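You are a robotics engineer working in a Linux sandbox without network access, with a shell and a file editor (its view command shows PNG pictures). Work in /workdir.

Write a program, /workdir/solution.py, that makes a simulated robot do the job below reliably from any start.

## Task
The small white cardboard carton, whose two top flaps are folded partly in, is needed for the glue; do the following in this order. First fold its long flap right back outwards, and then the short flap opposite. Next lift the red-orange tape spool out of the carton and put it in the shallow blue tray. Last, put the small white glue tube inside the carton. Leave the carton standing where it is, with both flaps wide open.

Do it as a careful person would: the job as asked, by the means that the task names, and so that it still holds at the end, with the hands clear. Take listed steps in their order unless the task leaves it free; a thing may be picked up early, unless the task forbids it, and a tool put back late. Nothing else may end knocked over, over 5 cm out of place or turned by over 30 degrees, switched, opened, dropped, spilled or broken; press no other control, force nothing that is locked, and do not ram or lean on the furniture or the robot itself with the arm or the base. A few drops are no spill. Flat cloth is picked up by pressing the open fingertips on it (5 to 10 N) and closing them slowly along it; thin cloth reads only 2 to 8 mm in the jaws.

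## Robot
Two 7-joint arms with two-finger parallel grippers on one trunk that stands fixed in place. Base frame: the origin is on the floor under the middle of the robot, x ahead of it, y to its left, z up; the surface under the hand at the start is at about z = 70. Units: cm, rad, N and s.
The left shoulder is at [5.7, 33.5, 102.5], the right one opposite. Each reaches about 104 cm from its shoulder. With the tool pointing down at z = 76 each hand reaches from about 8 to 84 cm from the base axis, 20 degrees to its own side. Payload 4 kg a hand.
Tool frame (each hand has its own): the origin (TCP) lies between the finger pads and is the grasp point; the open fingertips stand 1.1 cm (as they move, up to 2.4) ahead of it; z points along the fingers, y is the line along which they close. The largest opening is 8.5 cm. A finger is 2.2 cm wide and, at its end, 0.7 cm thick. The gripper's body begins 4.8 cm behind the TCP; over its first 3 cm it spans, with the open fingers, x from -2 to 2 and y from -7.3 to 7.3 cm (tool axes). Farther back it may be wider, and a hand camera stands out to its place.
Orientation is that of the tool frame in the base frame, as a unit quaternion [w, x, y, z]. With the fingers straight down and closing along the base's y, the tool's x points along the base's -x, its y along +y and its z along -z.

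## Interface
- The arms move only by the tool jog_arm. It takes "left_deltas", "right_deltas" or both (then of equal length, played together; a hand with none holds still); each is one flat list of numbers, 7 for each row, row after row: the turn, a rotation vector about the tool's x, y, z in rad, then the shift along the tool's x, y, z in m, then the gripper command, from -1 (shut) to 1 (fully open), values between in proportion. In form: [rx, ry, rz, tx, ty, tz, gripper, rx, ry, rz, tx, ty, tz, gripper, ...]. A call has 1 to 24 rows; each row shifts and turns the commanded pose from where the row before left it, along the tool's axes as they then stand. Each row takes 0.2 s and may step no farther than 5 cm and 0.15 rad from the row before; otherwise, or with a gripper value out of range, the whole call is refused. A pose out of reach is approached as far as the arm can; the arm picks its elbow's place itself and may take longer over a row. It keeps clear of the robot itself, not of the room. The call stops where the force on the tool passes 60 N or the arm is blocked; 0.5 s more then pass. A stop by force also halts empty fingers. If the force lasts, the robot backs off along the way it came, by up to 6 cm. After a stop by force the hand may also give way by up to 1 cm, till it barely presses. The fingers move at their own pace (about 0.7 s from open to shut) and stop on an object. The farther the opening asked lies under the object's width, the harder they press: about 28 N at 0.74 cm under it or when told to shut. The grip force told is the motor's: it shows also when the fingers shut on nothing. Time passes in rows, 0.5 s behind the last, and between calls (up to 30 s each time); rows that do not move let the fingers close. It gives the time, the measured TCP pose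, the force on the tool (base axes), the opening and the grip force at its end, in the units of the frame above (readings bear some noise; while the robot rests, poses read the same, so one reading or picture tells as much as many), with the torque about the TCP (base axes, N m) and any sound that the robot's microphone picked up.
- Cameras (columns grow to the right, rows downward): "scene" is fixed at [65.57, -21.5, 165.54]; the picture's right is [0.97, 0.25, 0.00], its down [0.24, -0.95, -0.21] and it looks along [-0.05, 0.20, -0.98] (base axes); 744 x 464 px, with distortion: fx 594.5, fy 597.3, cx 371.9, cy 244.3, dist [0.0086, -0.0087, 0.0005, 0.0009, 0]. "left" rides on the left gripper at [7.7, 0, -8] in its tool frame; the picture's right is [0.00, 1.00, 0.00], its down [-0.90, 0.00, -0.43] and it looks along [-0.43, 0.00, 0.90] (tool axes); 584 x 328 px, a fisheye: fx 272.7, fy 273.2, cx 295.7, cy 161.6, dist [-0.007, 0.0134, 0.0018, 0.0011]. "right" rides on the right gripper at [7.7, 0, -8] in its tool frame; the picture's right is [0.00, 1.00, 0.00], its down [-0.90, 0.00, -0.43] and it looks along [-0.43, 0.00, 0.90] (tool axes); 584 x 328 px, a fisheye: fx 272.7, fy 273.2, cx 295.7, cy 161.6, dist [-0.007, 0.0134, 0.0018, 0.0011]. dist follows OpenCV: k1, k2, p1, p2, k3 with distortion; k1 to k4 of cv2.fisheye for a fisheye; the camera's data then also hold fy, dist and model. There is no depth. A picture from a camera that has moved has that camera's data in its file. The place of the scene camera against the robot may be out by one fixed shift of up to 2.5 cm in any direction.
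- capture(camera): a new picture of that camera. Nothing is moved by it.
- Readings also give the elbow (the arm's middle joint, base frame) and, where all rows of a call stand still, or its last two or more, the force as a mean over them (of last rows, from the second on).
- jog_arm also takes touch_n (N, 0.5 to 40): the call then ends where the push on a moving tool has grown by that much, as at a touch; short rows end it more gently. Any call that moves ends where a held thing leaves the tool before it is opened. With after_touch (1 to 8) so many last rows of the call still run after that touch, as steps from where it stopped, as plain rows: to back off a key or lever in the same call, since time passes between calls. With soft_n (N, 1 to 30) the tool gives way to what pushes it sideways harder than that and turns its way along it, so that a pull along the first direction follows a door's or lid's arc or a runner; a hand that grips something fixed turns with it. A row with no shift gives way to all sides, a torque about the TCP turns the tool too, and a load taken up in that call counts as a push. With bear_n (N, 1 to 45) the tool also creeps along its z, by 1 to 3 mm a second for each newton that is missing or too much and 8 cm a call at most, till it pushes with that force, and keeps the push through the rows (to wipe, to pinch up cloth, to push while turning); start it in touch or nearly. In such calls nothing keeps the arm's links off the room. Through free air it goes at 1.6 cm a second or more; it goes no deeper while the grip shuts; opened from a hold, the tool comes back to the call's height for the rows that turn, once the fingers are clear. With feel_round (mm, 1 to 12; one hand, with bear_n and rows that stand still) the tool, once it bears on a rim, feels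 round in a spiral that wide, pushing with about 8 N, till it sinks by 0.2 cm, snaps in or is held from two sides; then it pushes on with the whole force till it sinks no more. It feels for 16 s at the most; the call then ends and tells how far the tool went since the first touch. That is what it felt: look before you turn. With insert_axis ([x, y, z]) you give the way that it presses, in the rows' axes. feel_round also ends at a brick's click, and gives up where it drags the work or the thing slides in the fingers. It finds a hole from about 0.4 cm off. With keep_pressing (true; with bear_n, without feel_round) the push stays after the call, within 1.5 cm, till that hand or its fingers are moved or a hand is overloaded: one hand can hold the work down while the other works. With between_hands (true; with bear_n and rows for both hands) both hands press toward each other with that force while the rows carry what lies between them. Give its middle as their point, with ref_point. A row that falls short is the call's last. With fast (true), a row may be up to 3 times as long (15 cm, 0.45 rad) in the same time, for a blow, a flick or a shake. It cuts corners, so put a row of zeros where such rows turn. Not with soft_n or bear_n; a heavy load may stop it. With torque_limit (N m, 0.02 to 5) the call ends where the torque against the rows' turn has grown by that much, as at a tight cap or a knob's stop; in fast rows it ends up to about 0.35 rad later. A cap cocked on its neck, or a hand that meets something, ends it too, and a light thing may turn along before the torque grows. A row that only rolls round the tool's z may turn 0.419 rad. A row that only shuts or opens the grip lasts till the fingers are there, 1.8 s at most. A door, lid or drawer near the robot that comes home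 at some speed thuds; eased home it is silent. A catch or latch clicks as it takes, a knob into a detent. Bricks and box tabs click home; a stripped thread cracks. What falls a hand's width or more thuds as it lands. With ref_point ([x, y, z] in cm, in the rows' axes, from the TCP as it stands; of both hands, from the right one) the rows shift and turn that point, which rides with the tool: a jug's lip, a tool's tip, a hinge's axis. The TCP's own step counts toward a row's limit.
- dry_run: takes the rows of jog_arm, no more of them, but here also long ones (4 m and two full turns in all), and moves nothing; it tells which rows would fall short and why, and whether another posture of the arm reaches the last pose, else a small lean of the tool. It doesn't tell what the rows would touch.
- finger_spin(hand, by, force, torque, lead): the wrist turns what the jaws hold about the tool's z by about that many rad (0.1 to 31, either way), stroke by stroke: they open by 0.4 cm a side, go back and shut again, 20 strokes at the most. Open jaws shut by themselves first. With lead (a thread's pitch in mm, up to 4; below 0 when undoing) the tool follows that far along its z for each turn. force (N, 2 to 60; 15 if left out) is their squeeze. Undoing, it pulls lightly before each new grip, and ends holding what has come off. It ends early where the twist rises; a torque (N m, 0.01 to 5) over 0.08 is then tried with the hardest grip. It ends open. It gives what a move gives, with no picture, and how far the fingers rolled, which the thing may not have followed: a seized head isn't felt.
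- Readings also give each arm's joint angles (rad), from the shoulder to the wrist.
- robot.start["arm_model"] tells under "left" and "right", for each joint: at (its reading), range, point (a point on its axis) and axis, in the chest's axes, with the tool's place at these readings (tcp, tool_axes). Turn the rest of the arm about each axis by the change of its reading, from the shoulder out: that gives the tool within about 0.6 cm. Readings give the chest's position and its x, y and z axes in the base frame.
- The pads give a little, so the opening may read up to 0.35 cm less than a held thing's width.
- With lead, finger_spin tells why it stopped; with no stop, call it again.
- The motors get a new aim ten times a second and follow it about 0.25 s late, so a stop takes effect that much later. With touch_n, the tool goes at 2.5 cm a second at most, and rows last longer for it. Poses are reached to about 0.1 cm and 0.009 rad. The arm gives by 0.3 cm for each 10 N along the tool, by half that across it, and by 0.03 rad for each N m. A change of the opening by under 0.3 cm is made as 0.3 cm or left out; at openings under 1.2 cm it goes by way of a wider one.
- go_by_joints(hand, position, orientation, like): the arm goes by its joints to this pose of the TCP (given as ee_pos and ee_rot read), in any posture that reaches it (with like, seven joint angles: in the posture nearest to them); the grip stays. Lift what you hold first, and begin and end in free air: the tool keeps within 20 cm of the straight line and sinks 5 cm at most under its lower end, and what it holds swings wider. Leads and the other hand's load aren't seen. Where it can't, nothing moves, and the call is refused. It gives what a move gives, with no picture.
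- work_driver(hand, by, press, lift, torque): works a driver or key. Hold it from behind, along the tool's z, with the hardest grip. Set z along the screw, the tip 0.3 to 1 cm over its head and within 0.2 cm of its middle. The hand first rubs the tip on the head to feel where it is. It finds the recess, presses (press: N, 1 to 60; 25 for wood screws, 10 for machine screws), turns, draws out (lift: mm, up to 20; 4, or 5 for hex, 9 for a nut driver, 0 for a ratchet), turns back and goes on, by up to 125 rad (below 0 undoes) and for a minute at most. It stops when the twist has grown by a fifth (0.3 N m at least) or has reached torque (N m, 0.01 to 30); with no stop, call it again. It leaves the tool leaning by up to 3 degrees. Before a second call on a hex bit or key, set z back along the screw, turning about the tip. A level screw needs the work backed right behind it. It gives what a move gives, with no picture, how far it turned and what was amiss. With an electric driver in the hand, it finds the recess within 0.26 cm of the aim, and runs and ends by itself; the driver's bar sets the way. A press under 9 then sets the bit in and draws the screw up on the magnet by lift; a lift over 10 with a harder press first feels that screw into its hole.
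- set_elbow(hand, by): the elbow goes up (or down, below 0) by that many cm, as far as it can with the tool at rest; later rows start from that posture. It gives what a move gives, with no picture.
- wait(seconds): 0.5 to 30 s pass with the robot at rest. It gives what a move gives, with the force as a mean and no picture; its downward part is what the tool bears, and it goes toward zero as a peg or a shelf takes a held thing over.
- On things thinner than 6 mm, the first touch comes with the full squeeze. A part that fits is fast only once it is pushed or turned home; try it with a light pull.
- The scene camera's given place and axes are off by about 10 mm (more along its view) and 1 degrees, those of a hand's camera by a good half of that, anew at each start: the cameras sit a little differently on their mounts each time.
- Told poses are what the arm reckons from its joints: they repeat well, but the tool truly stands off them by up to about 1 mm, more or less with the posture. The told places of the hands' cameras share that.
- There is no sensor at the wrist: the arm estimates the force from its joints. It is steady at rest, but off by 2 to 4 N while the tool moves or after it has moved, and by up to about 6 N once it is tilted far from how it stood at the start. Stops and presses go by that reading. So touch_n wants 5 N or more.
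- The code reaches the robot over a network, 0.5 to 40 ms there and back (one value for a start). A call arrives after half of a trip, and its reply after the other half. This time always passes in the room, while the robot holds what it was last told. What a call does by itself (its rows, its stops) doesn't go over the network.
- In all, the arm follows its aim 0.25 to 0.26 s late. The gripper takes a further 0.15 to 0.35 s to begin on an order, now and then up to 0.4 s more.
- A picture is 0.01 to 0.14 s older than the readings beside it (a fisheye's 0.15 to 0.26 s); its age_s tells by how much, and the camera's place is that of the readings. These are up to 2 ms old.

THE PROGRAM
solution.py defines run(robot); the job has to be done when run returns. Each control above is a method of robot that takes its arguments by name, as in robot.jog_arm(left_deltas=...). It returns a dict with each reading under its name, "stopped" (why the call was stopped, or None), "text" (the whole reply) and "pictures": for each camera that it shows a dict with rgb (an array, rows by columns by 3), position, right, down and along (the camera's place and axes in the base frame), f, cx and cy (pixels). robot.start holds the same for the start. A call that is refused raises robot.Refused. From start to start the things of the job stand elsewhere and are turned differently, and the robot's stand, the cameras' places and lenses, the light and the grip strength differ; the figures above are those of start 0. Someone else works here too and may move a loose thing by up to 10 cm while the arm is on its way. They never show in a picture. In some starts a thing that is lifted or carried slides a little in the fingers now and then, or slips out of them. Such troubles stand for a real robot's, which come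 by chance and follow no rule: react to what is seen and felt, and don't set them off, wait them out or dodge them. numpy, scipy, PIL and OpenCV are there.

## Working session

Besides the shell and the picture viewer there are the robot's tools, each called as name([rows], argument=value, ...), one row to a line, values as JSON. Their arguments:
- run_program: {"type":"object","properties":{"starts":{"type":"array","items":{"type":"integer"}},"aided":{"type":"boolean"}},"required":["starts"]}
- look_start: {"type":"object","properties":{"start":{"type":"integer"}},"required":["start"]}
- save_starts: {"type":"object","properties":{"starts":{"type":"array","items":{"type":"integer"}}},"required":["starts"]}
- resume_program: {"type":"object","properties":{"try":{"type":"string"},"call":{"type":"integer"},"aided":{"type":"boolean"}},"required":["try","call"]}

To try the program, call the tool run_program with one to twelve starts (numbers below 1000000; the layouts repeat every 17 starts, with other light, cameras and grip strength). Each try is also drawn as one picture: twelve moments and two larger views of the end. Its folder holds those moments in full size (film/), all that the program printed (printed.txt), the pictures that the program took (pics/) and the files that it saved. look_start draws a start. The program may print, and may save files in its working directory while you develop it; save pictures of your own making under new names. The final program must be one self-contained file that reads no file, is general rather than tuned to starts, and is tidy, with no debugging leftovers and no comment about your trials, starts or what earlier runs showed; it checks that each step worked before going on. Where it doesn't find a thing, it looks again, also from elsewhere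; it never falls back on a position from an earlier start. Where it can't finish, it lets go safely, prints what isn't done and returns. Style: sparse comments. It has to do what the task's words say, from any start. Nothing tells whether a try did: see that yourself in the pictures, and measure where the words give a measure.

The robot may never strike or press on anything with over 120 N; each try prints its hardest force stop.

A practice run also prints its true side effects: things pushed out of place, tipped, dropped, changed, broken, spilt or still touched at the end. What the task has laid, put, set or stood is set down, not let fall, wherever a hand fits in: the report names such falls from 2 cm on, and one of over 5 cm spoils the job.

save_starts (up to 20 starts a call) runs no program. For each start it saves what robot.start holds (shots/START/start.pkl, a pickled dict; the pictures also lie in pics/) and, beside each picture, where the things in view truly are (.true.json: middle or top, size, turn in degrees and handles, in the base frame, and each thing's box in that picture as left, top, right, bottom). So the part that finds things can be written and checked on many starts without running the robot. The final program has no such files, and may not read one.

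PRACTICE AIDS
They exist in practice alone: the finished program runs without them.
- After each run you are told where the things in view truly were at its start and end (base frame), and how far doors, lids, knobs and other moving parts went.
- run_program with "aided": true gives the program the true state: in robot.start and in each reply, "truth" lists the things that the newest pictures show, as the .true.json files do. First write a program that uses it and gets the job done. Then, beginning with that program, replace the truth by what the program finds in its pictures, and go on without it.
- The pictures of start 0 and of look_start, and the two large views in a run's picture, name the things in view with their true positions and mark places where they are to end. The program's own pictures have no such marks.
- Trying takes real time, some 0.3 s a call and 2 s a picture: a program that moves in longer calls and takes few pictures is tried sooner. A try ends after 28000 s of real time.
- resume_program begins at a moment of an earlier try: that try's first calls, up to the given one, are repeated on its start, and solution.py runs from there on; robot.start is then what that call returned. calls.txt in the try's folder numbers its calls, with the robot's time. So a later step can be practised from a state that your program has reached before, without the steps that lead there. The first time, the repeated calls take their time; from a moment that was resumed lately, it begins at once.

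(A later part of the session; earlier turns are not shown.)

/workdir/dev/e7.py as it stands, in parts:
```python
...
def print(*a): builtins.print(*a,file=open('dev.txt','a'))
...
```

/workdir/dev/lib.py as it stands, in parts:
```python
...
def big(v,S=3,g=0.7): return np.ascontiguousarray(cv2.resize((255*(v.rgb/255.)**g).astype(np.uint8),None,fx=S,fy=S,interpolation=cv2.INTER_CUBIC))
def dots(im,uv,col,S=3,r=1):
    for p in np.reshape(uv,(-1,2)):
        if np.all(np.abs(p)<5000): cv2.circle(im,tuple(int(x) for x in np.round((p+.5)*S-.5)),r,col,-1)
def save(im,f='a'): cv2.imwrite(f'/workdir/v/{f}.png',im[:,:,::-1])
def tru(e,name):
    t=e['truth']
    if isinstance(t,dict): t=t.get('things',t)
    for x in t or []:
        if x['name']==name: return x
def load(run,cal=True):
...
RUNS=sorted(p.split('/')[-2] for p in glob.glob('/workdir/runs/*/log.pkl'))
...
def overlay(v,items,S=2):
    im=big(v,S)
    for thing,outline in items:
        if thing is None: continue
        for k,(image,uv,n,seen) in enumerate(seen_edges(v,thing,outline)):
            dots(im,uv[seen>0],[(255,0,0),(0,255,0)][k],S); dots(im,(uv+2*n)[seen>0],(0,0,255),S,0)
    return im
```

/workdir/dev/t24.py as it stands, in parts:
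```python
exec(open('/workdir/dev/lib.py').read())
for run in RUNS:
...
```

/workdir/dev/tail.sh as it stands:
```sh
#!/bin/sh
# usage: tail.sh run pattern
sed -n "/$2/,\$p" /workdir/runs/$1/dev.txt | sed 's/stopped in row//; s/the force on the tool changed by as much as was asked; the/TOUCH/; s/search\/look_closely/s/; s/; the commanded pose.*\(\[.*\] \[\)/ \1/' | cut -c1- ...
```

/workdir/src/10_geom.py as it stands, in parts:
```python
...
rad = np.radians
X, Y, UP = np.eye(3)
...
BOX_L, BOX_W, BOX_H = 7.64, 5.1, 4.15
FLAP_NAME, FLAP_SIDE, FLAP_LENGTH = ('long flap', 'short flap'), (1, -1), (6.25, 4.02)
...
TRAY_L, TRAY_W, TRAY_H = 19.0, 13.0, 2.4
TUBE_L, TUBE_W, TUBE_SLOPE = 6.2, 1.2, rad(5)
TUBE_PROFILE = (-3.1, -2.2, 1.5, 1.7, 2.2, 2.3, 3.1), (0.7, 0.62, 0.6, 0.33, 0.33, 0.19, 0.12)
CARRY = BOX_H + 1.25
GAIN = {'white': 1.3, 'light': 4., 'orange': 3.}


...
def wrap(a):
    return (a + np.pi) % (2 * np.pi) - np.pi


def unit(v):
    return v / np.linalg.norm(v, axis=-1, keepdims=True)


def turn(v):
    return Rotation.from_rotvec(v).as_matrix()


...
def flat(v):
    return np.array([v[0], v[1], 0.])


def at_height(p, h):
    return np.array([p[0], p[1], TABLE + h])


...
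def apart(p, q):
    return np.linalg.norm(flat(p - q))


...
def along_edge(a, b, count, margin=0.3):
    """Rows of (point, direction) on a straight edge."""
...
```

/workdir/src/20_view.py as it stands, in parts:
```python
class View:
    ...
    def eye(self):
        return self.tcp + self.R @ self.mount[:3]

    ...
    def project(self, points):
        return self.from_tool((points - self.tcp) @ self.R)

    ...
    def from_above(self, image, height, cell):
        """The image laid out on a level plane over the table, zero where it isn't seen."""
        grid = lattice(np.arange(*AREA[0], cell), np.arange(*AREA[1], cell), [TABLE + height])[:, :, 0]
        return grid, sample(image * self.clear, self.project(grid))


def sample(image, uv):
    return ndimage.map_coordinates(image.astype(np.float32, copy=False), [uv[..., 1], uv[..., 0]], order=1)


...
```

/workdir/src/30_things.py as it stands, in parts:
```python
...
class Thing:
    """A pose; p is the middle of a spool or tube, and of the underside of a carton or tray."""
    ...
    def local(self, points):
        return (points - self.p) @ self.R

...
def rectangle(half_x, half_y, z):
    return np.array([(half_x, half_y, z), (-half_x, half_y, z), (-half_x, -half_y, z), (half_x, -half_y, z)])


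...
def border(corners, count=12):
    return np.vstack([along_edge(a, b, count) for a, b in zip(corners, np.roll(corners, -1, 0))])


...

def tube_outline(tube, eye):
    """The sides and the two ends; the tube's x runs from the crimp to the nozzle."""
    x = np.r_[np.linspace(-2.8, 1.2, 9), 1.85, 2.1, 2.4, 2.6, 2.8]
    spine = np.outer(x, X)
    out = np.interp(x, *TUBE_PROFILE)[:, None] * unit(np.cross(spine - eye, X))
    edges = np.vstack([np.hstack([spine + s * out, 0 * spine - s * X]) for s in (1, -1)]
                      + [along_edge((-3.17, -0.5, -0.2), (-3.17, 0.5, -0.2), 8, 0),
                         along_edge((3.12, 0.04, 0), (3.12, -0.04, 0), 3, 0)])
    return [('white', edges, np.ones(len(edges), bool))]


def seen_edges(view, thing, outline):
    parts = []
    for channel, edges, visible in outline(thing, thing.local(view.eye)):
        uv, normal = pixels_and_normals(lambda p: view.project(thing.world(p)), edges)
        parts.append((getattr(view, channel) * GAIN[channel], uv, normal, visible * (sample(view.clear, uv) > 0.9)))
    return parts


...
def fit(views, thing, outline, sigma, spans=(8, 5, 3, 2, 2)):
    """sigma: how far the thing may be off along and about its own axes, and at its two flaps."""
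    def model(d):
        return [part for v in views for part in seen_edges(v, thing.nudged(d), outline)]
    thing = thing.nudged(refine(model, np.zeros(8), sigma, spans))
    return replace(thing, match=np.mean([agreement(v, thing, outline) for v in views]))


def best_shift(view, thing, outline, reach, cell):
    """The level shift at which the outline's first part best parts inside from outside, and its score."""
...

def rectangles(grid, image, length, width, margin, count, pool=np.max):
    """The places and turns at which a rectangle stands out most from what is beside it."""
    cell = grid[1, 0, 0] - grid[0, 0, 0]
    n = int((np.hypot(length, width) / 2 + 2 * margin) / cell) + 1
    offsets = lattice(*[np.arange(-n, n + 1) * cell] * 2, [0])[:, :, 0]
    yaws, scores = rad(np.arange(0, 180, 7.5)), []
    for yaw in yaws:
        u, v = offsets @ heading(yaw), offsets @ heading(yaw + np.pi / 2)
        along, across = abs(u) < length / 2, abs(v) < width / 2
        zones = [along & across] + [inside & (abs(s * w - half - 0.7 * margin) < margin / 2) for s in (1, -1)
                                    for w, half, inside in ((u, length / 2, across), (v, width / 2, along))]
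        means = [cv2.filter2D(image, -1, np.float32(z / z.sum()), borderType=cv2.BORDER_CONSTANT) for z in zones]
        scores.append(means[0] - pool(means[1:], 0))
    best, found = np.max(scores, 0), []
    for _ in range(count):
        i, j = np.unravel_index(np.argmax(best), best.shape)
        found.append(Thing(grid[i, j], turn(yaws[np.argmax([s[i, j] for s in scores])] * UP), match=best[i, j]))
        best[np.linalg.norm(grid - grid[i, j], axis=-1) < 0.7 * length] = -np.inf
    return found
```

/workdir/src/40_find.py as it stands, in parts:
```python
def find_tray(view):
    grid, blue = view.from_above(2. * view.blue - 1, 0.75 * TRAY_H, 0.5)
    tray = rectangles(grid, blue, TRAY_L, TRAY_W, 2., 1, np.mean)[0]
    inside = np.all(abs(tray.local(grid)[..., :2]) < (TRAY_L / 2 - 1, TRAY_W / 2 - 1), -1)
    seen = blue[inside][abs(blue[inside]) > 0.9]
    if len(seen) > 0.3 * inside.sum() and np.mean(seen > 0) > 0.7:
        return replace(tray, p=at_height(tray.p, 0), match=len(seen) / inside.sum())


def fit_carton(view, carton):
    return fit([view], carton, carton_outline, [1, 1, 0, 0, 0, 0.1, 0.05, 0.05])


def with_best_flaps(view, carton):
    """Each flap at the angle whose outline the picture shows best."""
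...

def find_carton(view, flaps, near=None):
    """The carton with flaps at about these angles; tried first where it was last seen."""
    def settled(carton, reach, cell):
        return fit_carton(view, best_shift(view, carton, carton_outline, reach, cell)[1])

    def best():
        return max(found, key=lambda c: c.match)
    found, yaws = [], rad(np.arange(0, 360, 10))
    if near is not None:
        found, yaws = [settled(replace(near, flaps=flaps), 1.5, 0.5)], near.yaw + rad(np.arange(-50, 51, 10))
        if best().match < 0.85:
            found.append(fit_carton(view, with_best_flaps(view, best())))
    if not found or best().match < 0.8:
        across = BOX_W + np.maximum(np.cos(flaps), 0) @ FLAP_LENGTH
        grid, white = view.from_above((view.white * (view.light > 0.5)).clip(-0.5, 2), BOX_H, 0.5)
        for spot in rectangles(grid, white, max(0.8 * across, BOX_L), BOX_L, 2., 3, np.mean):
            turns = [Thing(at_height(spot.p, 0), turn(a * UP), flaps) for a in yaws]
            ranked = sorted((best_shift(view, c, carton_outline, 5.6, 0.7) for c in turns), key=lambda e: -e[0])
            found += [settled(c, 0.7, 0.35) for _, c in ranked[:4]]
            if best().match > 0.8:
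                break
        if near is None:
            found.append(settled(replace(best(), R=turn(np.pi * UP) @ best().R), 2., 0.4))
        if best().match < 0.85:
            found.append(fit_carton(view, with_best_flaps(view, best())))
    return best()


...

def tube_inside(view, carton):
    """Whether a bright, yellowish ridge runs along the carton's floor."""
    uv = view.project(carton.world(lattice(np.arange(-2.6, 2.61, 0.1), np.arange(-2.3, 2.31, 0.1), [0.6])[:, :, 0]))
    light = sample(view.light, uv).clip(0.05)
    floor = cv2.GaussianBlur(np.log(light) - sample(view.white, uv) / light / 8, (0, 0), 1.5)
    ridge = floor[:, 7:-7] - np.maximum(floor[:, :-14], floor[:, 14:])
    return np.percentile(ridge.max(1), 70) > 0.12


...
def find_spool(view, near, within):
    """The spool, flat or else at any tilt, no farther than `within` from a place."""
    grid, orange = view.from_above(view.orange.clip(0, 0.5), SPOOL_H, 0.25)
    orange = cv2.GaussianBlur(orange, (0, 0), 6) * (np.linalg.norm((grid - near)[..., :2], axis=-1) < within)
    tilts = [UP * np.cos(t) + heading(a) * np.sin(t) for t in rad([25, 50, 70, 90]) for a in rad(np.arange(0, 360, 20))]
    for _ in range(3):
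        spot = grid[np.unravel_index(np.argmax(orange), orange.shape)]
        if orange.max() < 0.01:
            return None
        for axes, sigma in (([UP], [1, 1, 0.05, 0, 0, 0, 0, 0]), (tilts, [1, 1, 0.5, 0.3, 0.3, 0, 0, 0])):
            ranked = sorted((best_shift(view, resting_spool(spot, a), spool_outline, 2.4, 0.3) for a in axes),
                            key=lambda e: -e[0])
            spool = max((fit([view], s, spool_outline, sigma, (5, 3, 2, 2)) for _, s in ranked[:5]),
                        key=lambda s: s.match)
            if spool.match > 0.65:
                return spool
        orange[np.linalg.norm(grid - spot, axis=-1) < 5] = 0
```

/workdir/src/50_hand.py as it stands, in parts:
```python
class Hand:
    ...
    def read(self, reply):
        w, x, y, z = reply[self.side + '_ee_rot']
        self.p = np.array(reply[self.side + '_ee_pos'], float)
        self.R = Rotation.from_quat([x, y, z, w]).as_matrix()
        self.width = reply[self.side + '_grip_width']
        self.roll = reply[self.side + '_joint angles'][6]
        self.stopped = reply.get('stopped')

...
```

```bash
cd /workdir && cat > dev/show.py <<'E'
exec(open('/workdir/dev/lib.py').read())
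import sys
V=load(sys.argv[1]); ch=sys.argv[2]; tiles=[]
for k in sys.argv[3:]:
    v=V[int(k)]; im=big(v,1); cv2.putText(im,k,(40,20),0,.6,(255,255,0),2)
    if ch!='-': im=np.hstack([im,np.dstack([np.clip(100+getattr(v,ch)*60,0,255).astype(np.uint8)]*3)])
    tiles.append(im)
if ch=='-':
    if len(tiles)%2: tiles.append(0*tiles[0])
    tiles=[np.hstack(tiles[i:i+2]) for i in range(0,len(tiles),2)]
save(np.vstack(tiles))
E
python3 dev/show.py 013_start113 white 13 14 16; dev/tail.sh 013_start115 spool_from_carton | head -12
```

```text
LOOK 7 call 34 55.5 left move_spool/spool_from_carton [78.04  5.16 79.37]
     find_carton [78.01  4.93 70.  ] yaw -0 tilt 0 m 0.97 flaps [1. 2.]
     find_spool [78.02  4.91 71.4 ] yaw 90 tilt 0 m 1.00
     grip 3.85 -> 3.84 [78.05  5.15 79.39] lean 26
     grip 4.55 -> 4.51 [78.06  5.14 75.39] lean 27
     grip 3.6 -> 4.28 [77.96  5.2  73.55] lean 27
   STOP call 41 move_spool/spool_to_tray/carry  3 (left hand): the held thing left the tool [77.97  5.2  79.03] [ 42.06 -42.05  98.02]
     grip 3.6 -> 3.67 [77.98  5.2  79.03] lean 27
LOOK 8 call 46 71.9 left locate_spool/s [76.26  5.62 85.82]
     find_spool [77.79  5.03 71.39] yaw 90 tilt 0 m 0.93
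     find_tray None
LOOK 9 call 49 74.7 left move_spool/spool_from_carton [77.9   5.14 79.44]
```

View /workdir/v/a.png

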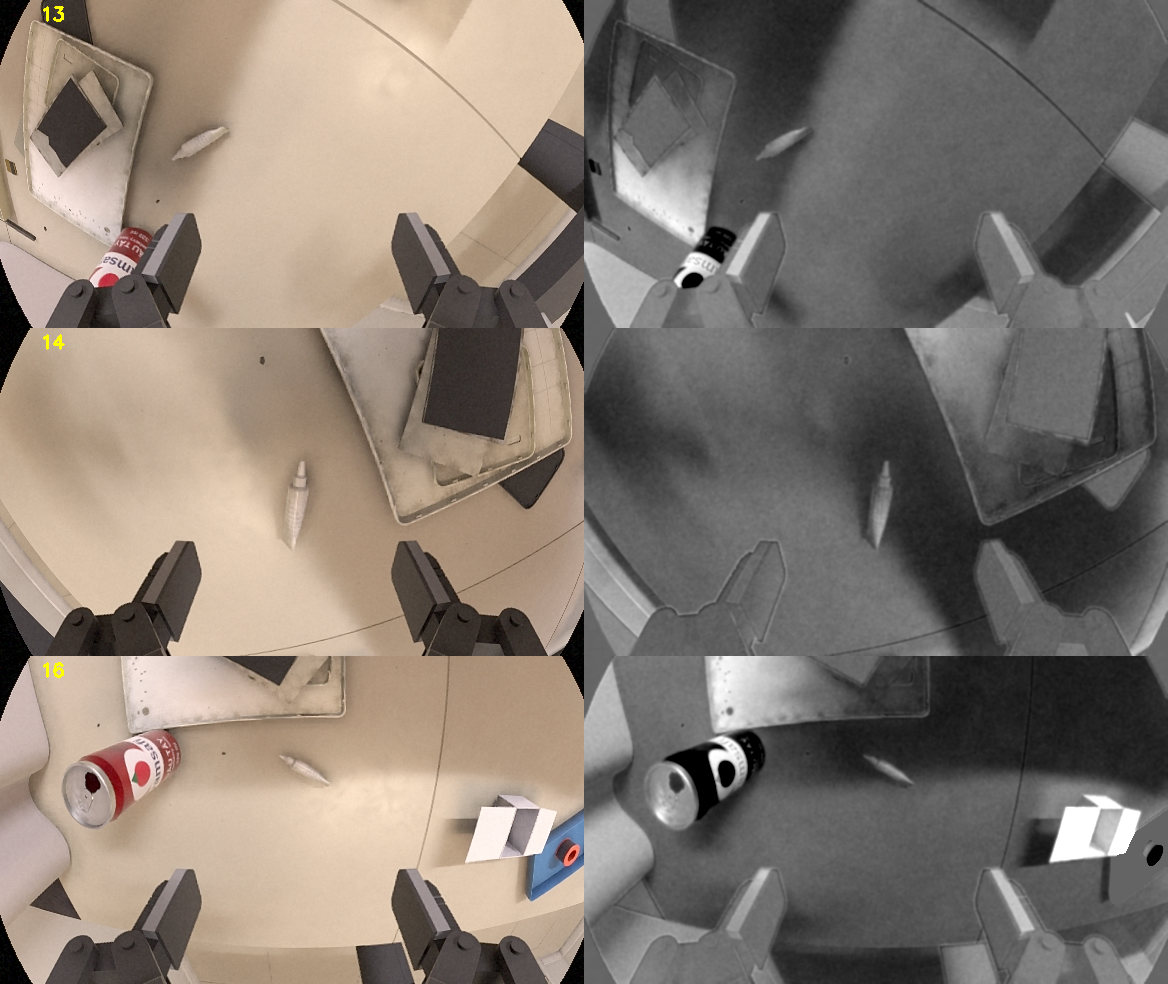

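```bash
cd /workdir && python3 - <<'E'
s=open('src/10_geom.py').read()
a=s.index('TUBE_PROFILE'); b=s.index('CARRY =')
s=s[:a]+'''TUBE_STATIONS = -3.1, -2.2, -1., 1.5, 1.7, 2.2, 2.3, 3.1
TUBE_RADII = (0.7, 0.62, 0.61, 0.6, 0.33, 0.33, 0.19, 0.12), (0.08, 0.33, 0.54, 0.6, 0.33, 0.33, 0.19, 0.12)
'''+s[b:]
s=s.replace('CARRY = BOX_H + 1.25\n','CARRY = BOX_H + 1.25\nSTRAY = 14.0\n')
open('src/10_geom.py','w').write(s)

s=open('src/30_things.py').read()
a=s.index('def tube_outline'); b=s.index('def seen_edges')
s=s[:a]+'''def tube_outline(tube, eye):
    """The sides and the two ends; the tube's x runs from the crimp to the nozzle, its y along the crimp."""
    on_edge = int(abs(tube.across[2]) > 0.7)
    x = np.r_[np.linspace(-2.8, 1.2, 9), 1.85, 2.1, 2.4, 2.6, 2.8]
    spine, side = np.outer(x, X), unit(np.cross(X, -eye))
    out = np.outer(np.interp(x, TUBE_STATIONS, TUBE_RADII[on_edge]), side)
    edges = [np.hstack([spine + s * out, 0 * spine + s * X]) for s in (1, -1)]
    crimp = np.array([-3.1, np.copysign(0.55, eye[1] * (eye[0] + 3.1)), 0] if on_edge else [-3.17, 0, -0.2])
    half, count = (0.04, 3) if on_edge else (0.5, 8)
    edges += [along_edge(crimp + half * side, crimp - half * side, count, 0),
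              along_edge(3.12 * X - 0.04 * side, 3.12 * X + 0.04 * side, 3, 0)]
    return [('white', np.vstack(edges), np.ones(33 + count, bool)[3:] if False else np.ones(sum(map(len, edges)), bool))]


'''+s[b:]
s=s.replace("np.ones(33 + count, bool)[3:] if False else ","")
open('src/30_things.py','w').write(s)

s=open('src/40_find.py').read()
a=s.index('def find_carton('); b=s.index('def tube_inside')
s=s[:a]+'''def find_carton(view, flaps, near=None, any_way=False):
    """The best fit for the carton with flaps at about these angles; tried first where it was last seen."""
    def settled(carton, reach, cell):
        return fit_carton(view, best_shift(view, carton, carton_outline, reach, cell)[1])

    def best():
        return max(found, key=lambda c: c.match * (apart(c.p, middle) < within))
    found, yaws = [], rad(np.arange(0, 360, 10))
    middle, within = (view.tcp, 38) if near is None else (near.p, STRAY)
    if not any_way:
        found, yaws = [settled(replace(near, flaps=flaps), 1.5, 0.5)], near.yaw + rad(np.arange(-70, 71, 10))
        if best().match < 0.85:
            found.append(fit_carton(view, with_best_flaps(view, best())))
    if any_way or best().match < 0.8:
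        across = BOX_W + np.maximum(np.cos(flaps), 0) @ FLAP_LENGTH
        grid, white = view.from_above((view.white * (view.light > 0.5)).clip(-0.5, 2), BOX_H, 0.5)
        for spot in rectangles(grid, white, max(0.8 * across, BOX_L), BOX_L, 2., 3, np.mean, middle, within + 3):
            turns = [Thing(at_height(spot.p, 0), turn(a * UP), flaps) for a in yaws]
            ranked = sorted((best_shift(view, c, carton_outline, 5.6, 0.7) for c in turns), key=lambda e: -e[0])
            found += [settled(c, 0.7, 0.35) for _, c in ranked[:4]]
            if best().match > 0.8:
                break
        if any_way:
            found.append(settled(replace(best(), R=turn(np.pi * UP) @ best().R), 2., 0.4))
        if best().match < 0.85:
            found.append(fit_carton(view, with_best_flaps(view, best())))
    return replace(best(), match=best().match * (apart(best().p, middle) < within))


def lying_tubes(p, yaw):
    """The ways in which a tube can lie along a line: crimp flat or on edge, nozzle at either end."""
    poses = (0.45, turn(-TUBE_SLOPE * Y)), (0.62, turn(np.pi / 2 * X))
    return [Thing(at_height(p, h), turn((yaw + a) * UP) @ R) for h, R in poses for a in (0, np.pi)]


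def fit_tube(view, tube):
    """The match counts only as far as the tube has plain table round it."""
    sideways = np.array([0, 0.2, 0, 0, 0, 0.08] if abs(tube.across[2]) < 0.7 else [0, 0, 0.2, 0, 0.08, 0])
    tube = fit([view], tube, tube_outline, np.r_[0.4, sideways[1:], 0, 0], (4, 3, 2))
    ring = border(rectangle(TUBE_L / 2 + 0.8, TUBE_W / 2 + 0.7, 0))[:, :3]
    uv = view.project(tube.p + ring @ turn(tube.yaw * UP).T)
    white = sample(view.white, uv)
    plain = (sample(view.clear, uv) > 0.9) & (abs(white - np.median(white).clip(-0.8, 0.4)) < 0.8)
    return replace(tube, match=tube.match * plain.mean() ** 2)


def find_tubes(view, near, within):
    """Tubes lying on the table, the likeliest first."""
    grid, white = view.from_above(view.white.clip(-1.5, 1.5), 0.5, 0.25)
    found = []
    for spot in rectangles(grid, white, TUBE_L - 1.2, TUBE_W - 0.2, 1., 4, np.max, near, within):
        turns = [tube for a in (-0.1, 0, 0.1) for tube in lying_tubes(spot.p, spot.yaw + a)]
        ranked = sorted((best_shift(view, t, tube_outline, 1.4, 0.2) for t in turns), key=lambda e: -e[0])
        found.append(max((fit_tube(view, t) for _, t in ranked[:5]), key=lambda t: t.match))
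    return sorted(found, key=lambda t: -t.match)


'''+s[b:]
s=s.replace("rectangles(grid, blue, TRAY_L, TRAY_W, 2., 1, np.mean)[0]","rectangles(grid, blue, TRAY_L, TRAY_W, 2., 1, np.mean, view.tcp, 60)[0]")
open('src/40_find.py','w').write(s)
s=open('src/30_things.py').read()
s=s.replace("margin, count, pool=np.max):","margin, count, pool, near, within):")
s=s.replace("best, found = np.max(scores, 0), []","best, found = np.where(apart(grid, near) < within, np.max(scores, 0), -np.inf), []")
s=s.replace("best[np.linalg.norm(grid - grid[i, j], axis=-1) < 0.7 * length]","best[apart(grid, grid[i, j]) < 0.7 * length]")
open('src/30_things.py','w').write(s)
s=open('src/10_geom.py').read()
s=s.replace("return np.linalg.norm(flat(p - q))","return np.linalg.norm((p - q)[..., :2], axis=-1)")
open('src/10_geom.py','w').write(s)
s=open('src/40_find.py').read()
s=s.replace("(np.linalg.norm((grid - near)[..., :2], axis=-1) < within)","(apart(grid, near) < within)").replace("orange[np.linalg.norm(grid - spot, axis=-1) < 5]","orange[apart(grid, spot) < 5]")
open('src/40_find.py','w').write(s)
E
cat > dev/t25.py <<'E'
exec(open('/workdir/dev/lib.py').read())
import time
rows=[]
for run in RUNS:
    if run>='012': continue
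    for v in load(run):
        if v.tag not in('tube_far','tube10','tube6') and not (v.tag=='survey'): continue
        t=tru(v.e,'white glue tube'); t0=time.time()
        cs=find_tubes(v,v.tcp,45 if v.tag=='survey' else 16)
        tr=[c for c in cs if t and apart(c.p,np.array(t['centre']))<1]
        fa=max([c.match for c in cs if not(t and apart(c.p,np.array(t['centre']))<3)]+[0])
        if t and not tr: print('missed',run,v.k,v.side,v.tag); continue
        if t:
            T=Thing(np.array(t['centre']),turn(rad(t['yaw'])*UP)); c=tr[0]
            rows.append((v.tag,*T.local(c.p)[:2],np.degrees(wrap(c.yaw-T.yaw)),abs(c.across[2]),c.match,fa,time.time()-t0))
for tag in ('survey','tube_far','tube10','tube6'):
    r=np.array([x[1:] for x in rows if x[0]==tag]); print(tag,len(r),'max',abs(r).max(0),'min match',r[:,4].min())
V=load('013_start113')
for k in range(13,23):
    print(k,*['%s %.0f edge %.0f m %.2f |'%(c.p[:2],np.degrees(c.yaw),abs(c.across[2]),c.match) for c in find_tubes(V[k],np.array([72,27,70]),14)[:2]])
v=V[14]; c=find_tubes(v,np.array([72,27,70]),14)[0]; save(overlay(v,[(c,tube_outline)],4)[400:1000,900:1500])
E
python3 dev/t25.py
```

```text
missed 010_start1 1 right survey
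missed 010_start1 13 left tube10
missed 010_start7 0 left survey
missed 010_start7 1 right survey
missed 011_start0 1 right survey
missed 011_start15 0 left survey
missed 011_start3 1 right survey
missed 011_start5 1 right survey
survey 13 max [  0.708   0.488 176.921   1.      0.765   0.528   0.946] min match 0.5536929399539263
tube_far 10 max [  0.79    0.223 177.438   1.      0.677   0.319   1.012] min match 0.5294117647058824
tube10 9 max [0.551 0.13  3.734 1.    0.676 0.374 0.967] min match 0.5099416406813011
tube6 10 max [  0.679   0.117 178.963   1.      0.655   0.296   0.949] min match 0.42892156862745107
13 [74.56  29.208] -117 edge 1 m 0.65 | [81.717 27.665] 127 edge 1 m 0.27 |
14 [87.129 25.181] 8 edge 1 m 0.43 | [74.327 29.244] -115 edge 0 m 0.35 |
15 [74.629 29.74 ] -114 edge 1 m 0.45 | [73.777 27.496] -104 edge 1 m 0.33 |
16 [74.552 29.452] -113 edge 0 m 0.49 | [82.568 28.27 ] -38 edge 1 m 0.18 |
17 [74.811 29.733] -113 edge 1 m 0.50 | [75.203 30.738] -105 edge 1 m 0.33 |
18 [74.566 29.255] -117 edge 1 m 0.62 | [65.343 16.324] 107 edge 1 m 0.15 |
19 [74.667 29.505] -114 edge 0 m 0.59 | [83.594 27.078] 140 edge 1 m 0.17 |
20 [74.262 29.02 ] -115 edge 1 m 0.38 | [82.926 25.468] -157 edge 1 m 0.19 |
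21 [74.622 29.716] -116 edge 1 m 0.54 | [80.807 26.582] 107 edge 1 m 0.33 |
22 [74.597 29.707] -112 edge 0 m 0.32 | [81.903 24.82 ] 30 edge 1 m 0.17 |
```

View /workdir/v/a.png

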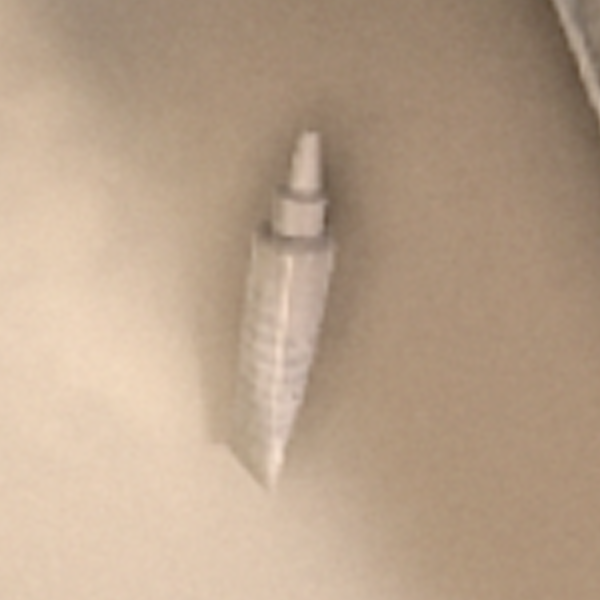

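```bash
cd /workdir && sed -i 's/along_edge(crimp + half \* side, crimp - half \* side/along_edge(crimp - half * side, crimp + half * side/; s/along_edge(3.12 \* X - 0.04 \* side, 3.12 \* X + 0.04 \* side/along_edge(3.12 * X + 0.04 * side, 3.12 * X - 0.04 * side/' src/30_things.py && python3 dev/t25.py
```

```text
missed 010_start7 0 left survey
missed 011_start0 1 right survey
missed 011_start2 1 right survey
missed 011_start3 1 right survey
missed 011_start5 1 right survey
survey 15 max [  0.447   0.537 178.832   1.      1.      0.532   0.902] min match 0.6030714861512964
tube_far 10 max [0.12  0.178 1.042 0.011 1.    0.351 0.91 ] min match 0.8205128205128205
tube10 10 max [0.924 0.11  5.228 1.    1.    0.478 0.928] min match 0.4793836805555555
tube6 10 max [0.058 0.069 1.762 0.009 0.972 0.3   0.913] min match 0.6986177884615384
13 [74.877 29.839] -113 edge 1 m 0.59 | [81.742 27.526] 127 edge 0 m 0.26 |
14 [87.414 25.185] 8 edge 1 m 0.49 | [74.83  30.119] -111 edge 1 m 0.39 |
15 [74.764 30.024] -113 edge 1 m 0.53 | [73.694 27.126] -103 edge 1 m 0.32 |
16 [74.705 29.549] 65 edge 1 m 0.61 | [81.89 28.8 ] -43 edge 0 m 0.22 |
17 [74.969 30.033] -112 edge 1 m 0.52 | [75.254 30.877] -105 edge 1 m 0.39 |
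18 [74.702 29.689] -112 edge 0 m 0.59 | [65.366 16.264] 106 edge 0 m 0.26 |
19 [75.007 30.118] -111 edge 1 m 0.48 | [82.926 26.97 ] -40 edge 0 m 0.25 |
20 [74.956 30.364] -109 edge 1 m 0.48 | [82.927 25.586] -155 edge 1 m 0.20 |
21 [74.737 29.942] -113 edge 1 m 0.51 | [80.86  27.238] 110 edge 0 m 0.42 |
22 [74.56  28.667] 67 edge 0 m 0.42 | [71.14  28.677] 134 edge 0 m 0.19 |
```

View /workdir/v/a.png

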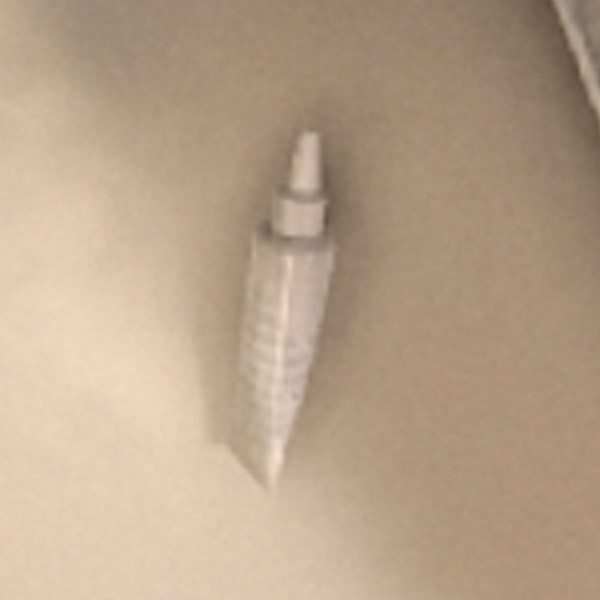

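```bash
cd /workdir && cat > dev/t26.py <<'E'
exec(open('/workdir/dev/lib.py').read())
def tile(v,p,c=None,W=45,H=55):
    u=v.project(p).astype(int); S=3
    ims=[big(v,S),*[np.dstack([cv2.resize(np.clip(x,0,255).astype(np.uint8),None,fx=S,fy=S,interpolation=cv2.INTER_CUBIC)]*3).copy() for x in (110+v.white*60,v.light*150)]]
    if c is not None:
        im,uv,n,seen=seen_edges(v,c,tube_outline)[0]; dots(ims[1],uv,(255,0,0),S)
    return np.hstack([np.pad(im,((300,300),(300,300),(0,0)))[300+(u[1]-H)*S:300+(u[1]+H)*S,300+(u[0]-W)*S:300+(u[0]+W)*S] for im in ims])
if __name__=='__main__':
  V=load('013_start113'); p=np.array([74.6,29.5,70.5]); T=[]
  for k in (14,15,16,13,20): T.append(tile(V[k],p,find_tubes(V[k],p,3)[0]))
  v=load('010_start1')[13]; p=np.array(tru(v.e,'white glue tube')['centre']); T.append(tile(v,p,find_tubes(v,v.tcp,16)[0]))
  save(np.vstack([np.hstack(T[i:i+2]) for i in (0,2,4)]))
E
python3 dev/t26.py
```

```text
(no output)
```

View /workdir/v/a.png

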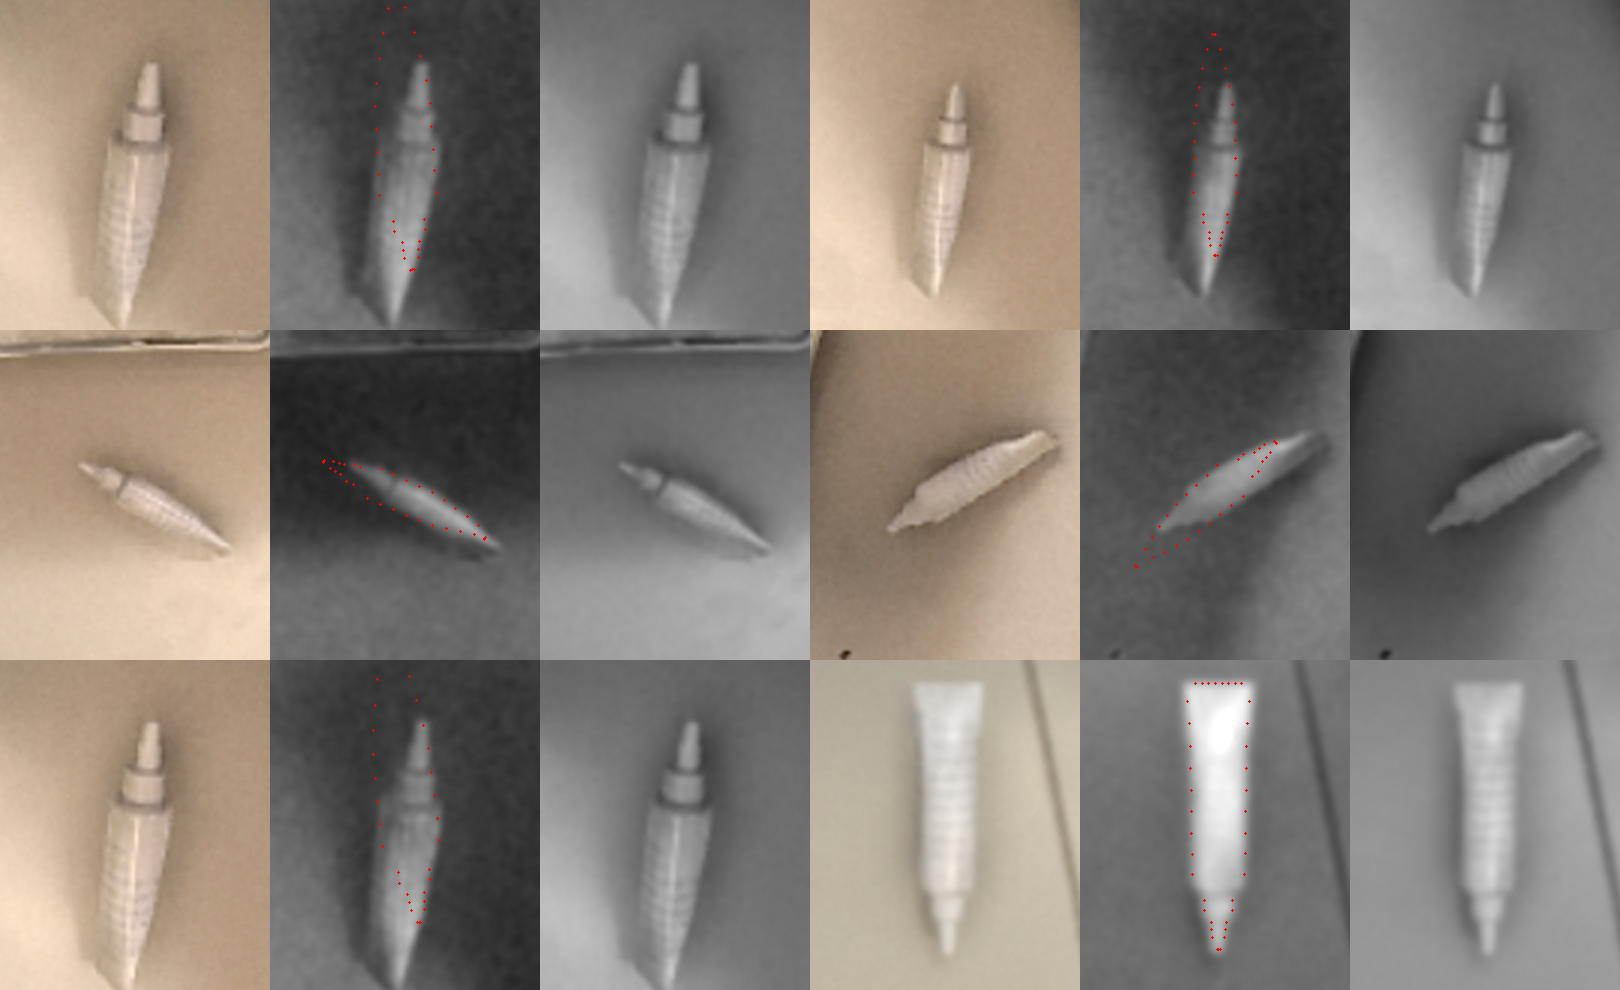

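```bash
cd /workdir && sed -i 's/best_shift(view, t, tube_outline, 1.4, 0.2)/best_shift(view, t, tube_outline, 2.4, 0.2)/' src/40_find.py && sed -i "s/            rows.append((v.tag/            if c.match<.65: print(run,v.k,v.tag,c.match)\n            rows.append((v.tag/" dev/t25.py && python3 dev/t25.py; python3 dev/t26.py
```

```text
missed 010_start7 0 left survey
010_start7 1 survey 0.6038839209313487
missed 011_start0 1 right survey
011_start0 13 tube10 0.4793836805555555
missed 011_start2 1 right survey
missed 011_start3 1 right survey
missed 011_start5 1 right survey
survey 15 max [  0.447   0.537 178.832   1.      1.      0.532   1.093] min match 0.6038839209313487
tube_far 10 max [0.12  0.178 1.042 0.011 1.    0.355 1.066] min match 0.8205128205128205
tube10 10 max [0.924 0.11  5.228 1.    1.    0.478 1.073] min match 0.4793836805555555
tube6 10 max [0.058 0.069 1.762 0.009 0.972 0.3   1.071] min match 0.6986177884615384
13 [74.877 29.839] -113 edge 1 m 0.59 | [81.742 27.526] 127 edge 0 m 0.26 |
14 [87.514 25.196] 7 edge 1 m 0.49 | [74.83  30.119] -111 edge 1 m 0.39 |
15 [74.764 30.024] -113 edge 1 m 0.53 | [73.694 27.126] -103 edge 1 m 0.32 |
16 [74.705 29.549] 65 edge 1 m 0.61 | [81.89 28.8 ] -43 edge 0 m 0.22 |
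17 [74.969 30.033] -112 edge 1 m 0.52 | [75.254 30.877] -105 edge 1 m 0.39 |
18 [74.702 29.689] -112 edge 0 m 0.59 | [65.366 16.264] 106 edge 0 m 0.26 |
19 [75.007 30.118] -111 edge 1 m 0.48 | [82.926 26.97 ] -40 edge 0 m 0.25 |
20 [74.956 30.364] -109 edge 1 m 0.48 | [83.904 25.576] -156 edge 1 m 0.34 |
21 [80.599 27.242] 103 edge 0 m 0.53 | [74.737 29.942] -113 edge 1 m 0.51 |
22 [74.56  28.667] 67 edge 0 m 0.42 | [71.342 28.928] 133 edge 0 m 0.20 |
```

View /workdir/v/a.png

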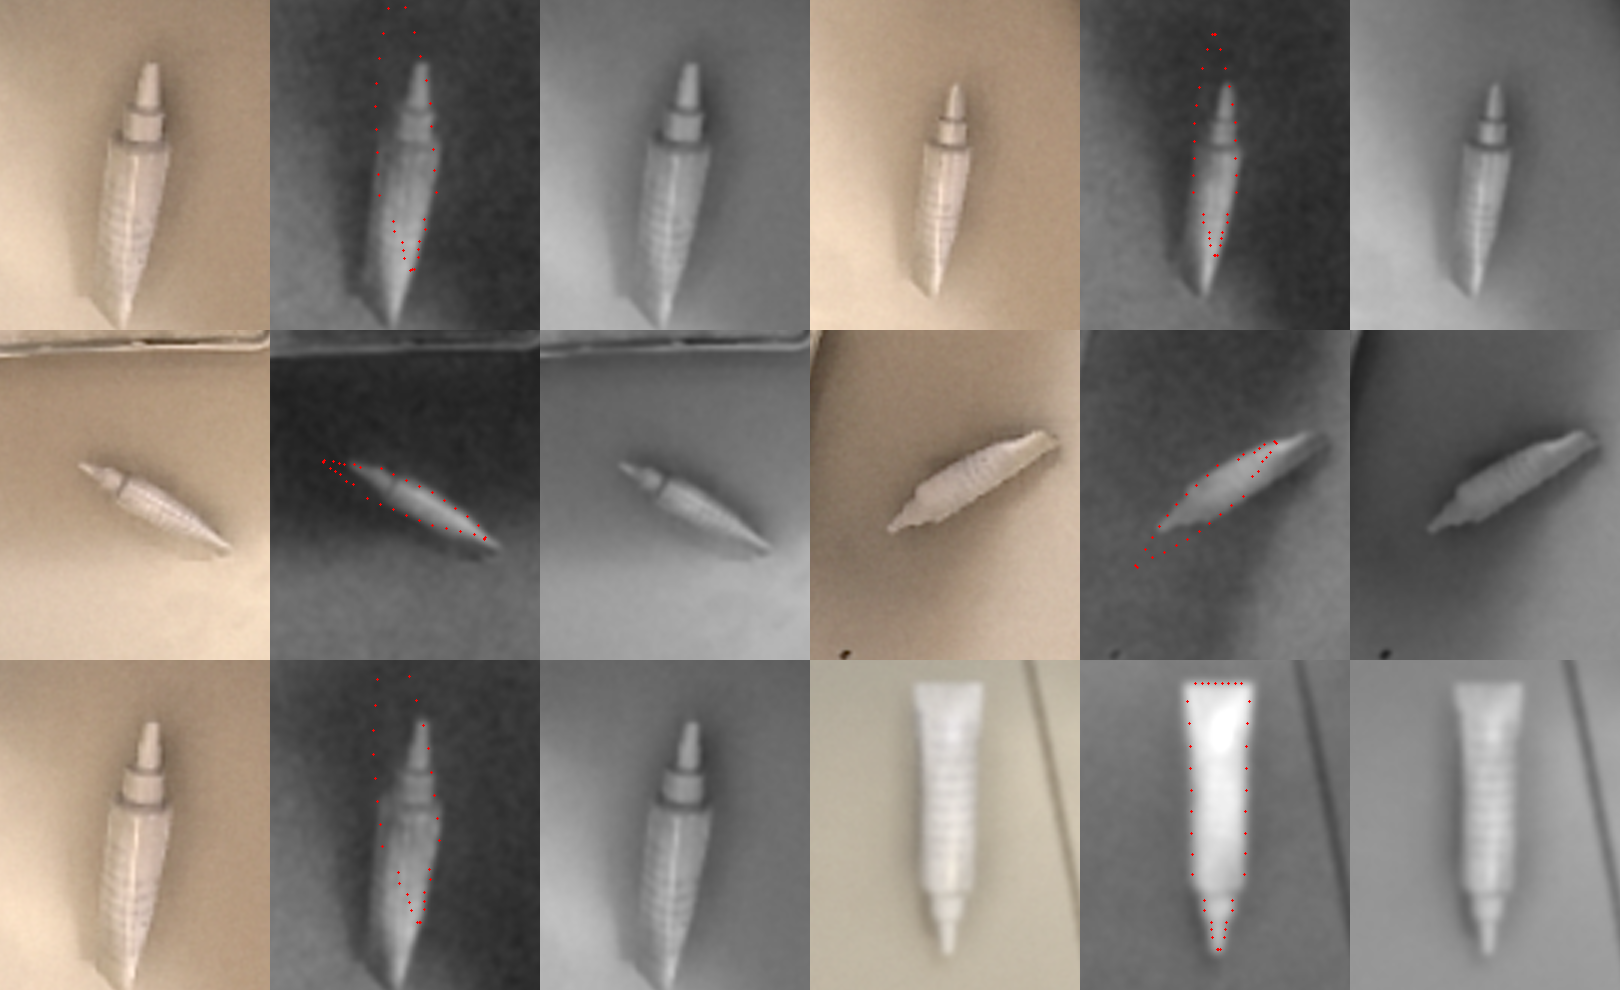

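```bash
cd /workdir && cat > dev/t27.py <<'E'
__name__='x'
exec(open('/workdir/dev/t26.py').read())
V=load('013_start113'); p=np.array([74.4,29.2,70.5]); T=[]
v0=load('011_start0')[13]; t0=tru(v0.e,'white glue tube')
for v,p,yaw,way in [(V[k],p,rad(65),2) for k in (14,15,16,13,20)]+[(v0,np.array(t0['centre']),rad(t0['yaw']),0)]:
    grid, white = v.from_above(v.white.clip(-1.5, 1.5), 0.5, 0.25)
    spot=rectangles(grid, white, TUBE_L - 1.2, TUBE_W - 0.2, 1., 1, np.max, p, 4)[0]
    print('spot',spot.p[:2],np.degrees(spot.yaw).round(),end=' ')
    for j,t in enumerate(lying_tubes(p,yaw)):
        s,c=best_shift(v,t,tube_outline,2,.2); c=fit_tube(v,c); print('| %.2f %.2f'%(s,c.match),c.p[:2].round(1),end=' ')
        if j==way: T.append(tile(v,p,c))
    print()
save(np.vstack([np.hstack(T[i:i+2]) for i in (0,2,4)]))
E
python3 dev/t27.py
```

```text
spot [74.5  29.25] 75.0 | 0.51 0.36 [74.4 28.8] | 0.68 0.41 [74.3 29.2] | 0.56 0.42 [74.6 29.5] | 0.70 0.44 [74.3 29.1] 
spot [74.75 29.75] 75.0 | 0.53 0.42 [74.5 28.8] | 0.64 0.40 [74.1 28.8] | 0.55 0.51 [74.6 29.5] | 0.67 0.50 [74.4 29.2] 
spot [74.75 29.25] 75.0 | 0.42 0.58 [74.6 28.7] | 0.55 0.50 [74.2 28.8] | 0.47 0.58 [74.7 29.5] | 0.59 0.72 [74.7 29.5] 
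spot [74.25 28.75] 75.0 | 0.34 0.69 [74.3 28.8] | 0.56 0.56 [74.7 29.6] | 0.43 0.44 [75.  29.9] | 0.58 0.65 [74.8 29.7] 
spot [74.75 29.5 ] 75.0 | 0.52 0.37 [74.5 28.8] | 0.67 0.34 [74.3 29.1] | 0.53 0.39 [74.5 29.3] | 0.68 0.43 [74.3 29. ] 
spot [66.75 32.25] 90.0 | 1.18 0.92 [66.3 31.4] | 0.60 0.32 [66.7 31.5] | 1.04 0.65 [66.4 31.4] | 0.81 0.65 [66.3 31.5] 
```

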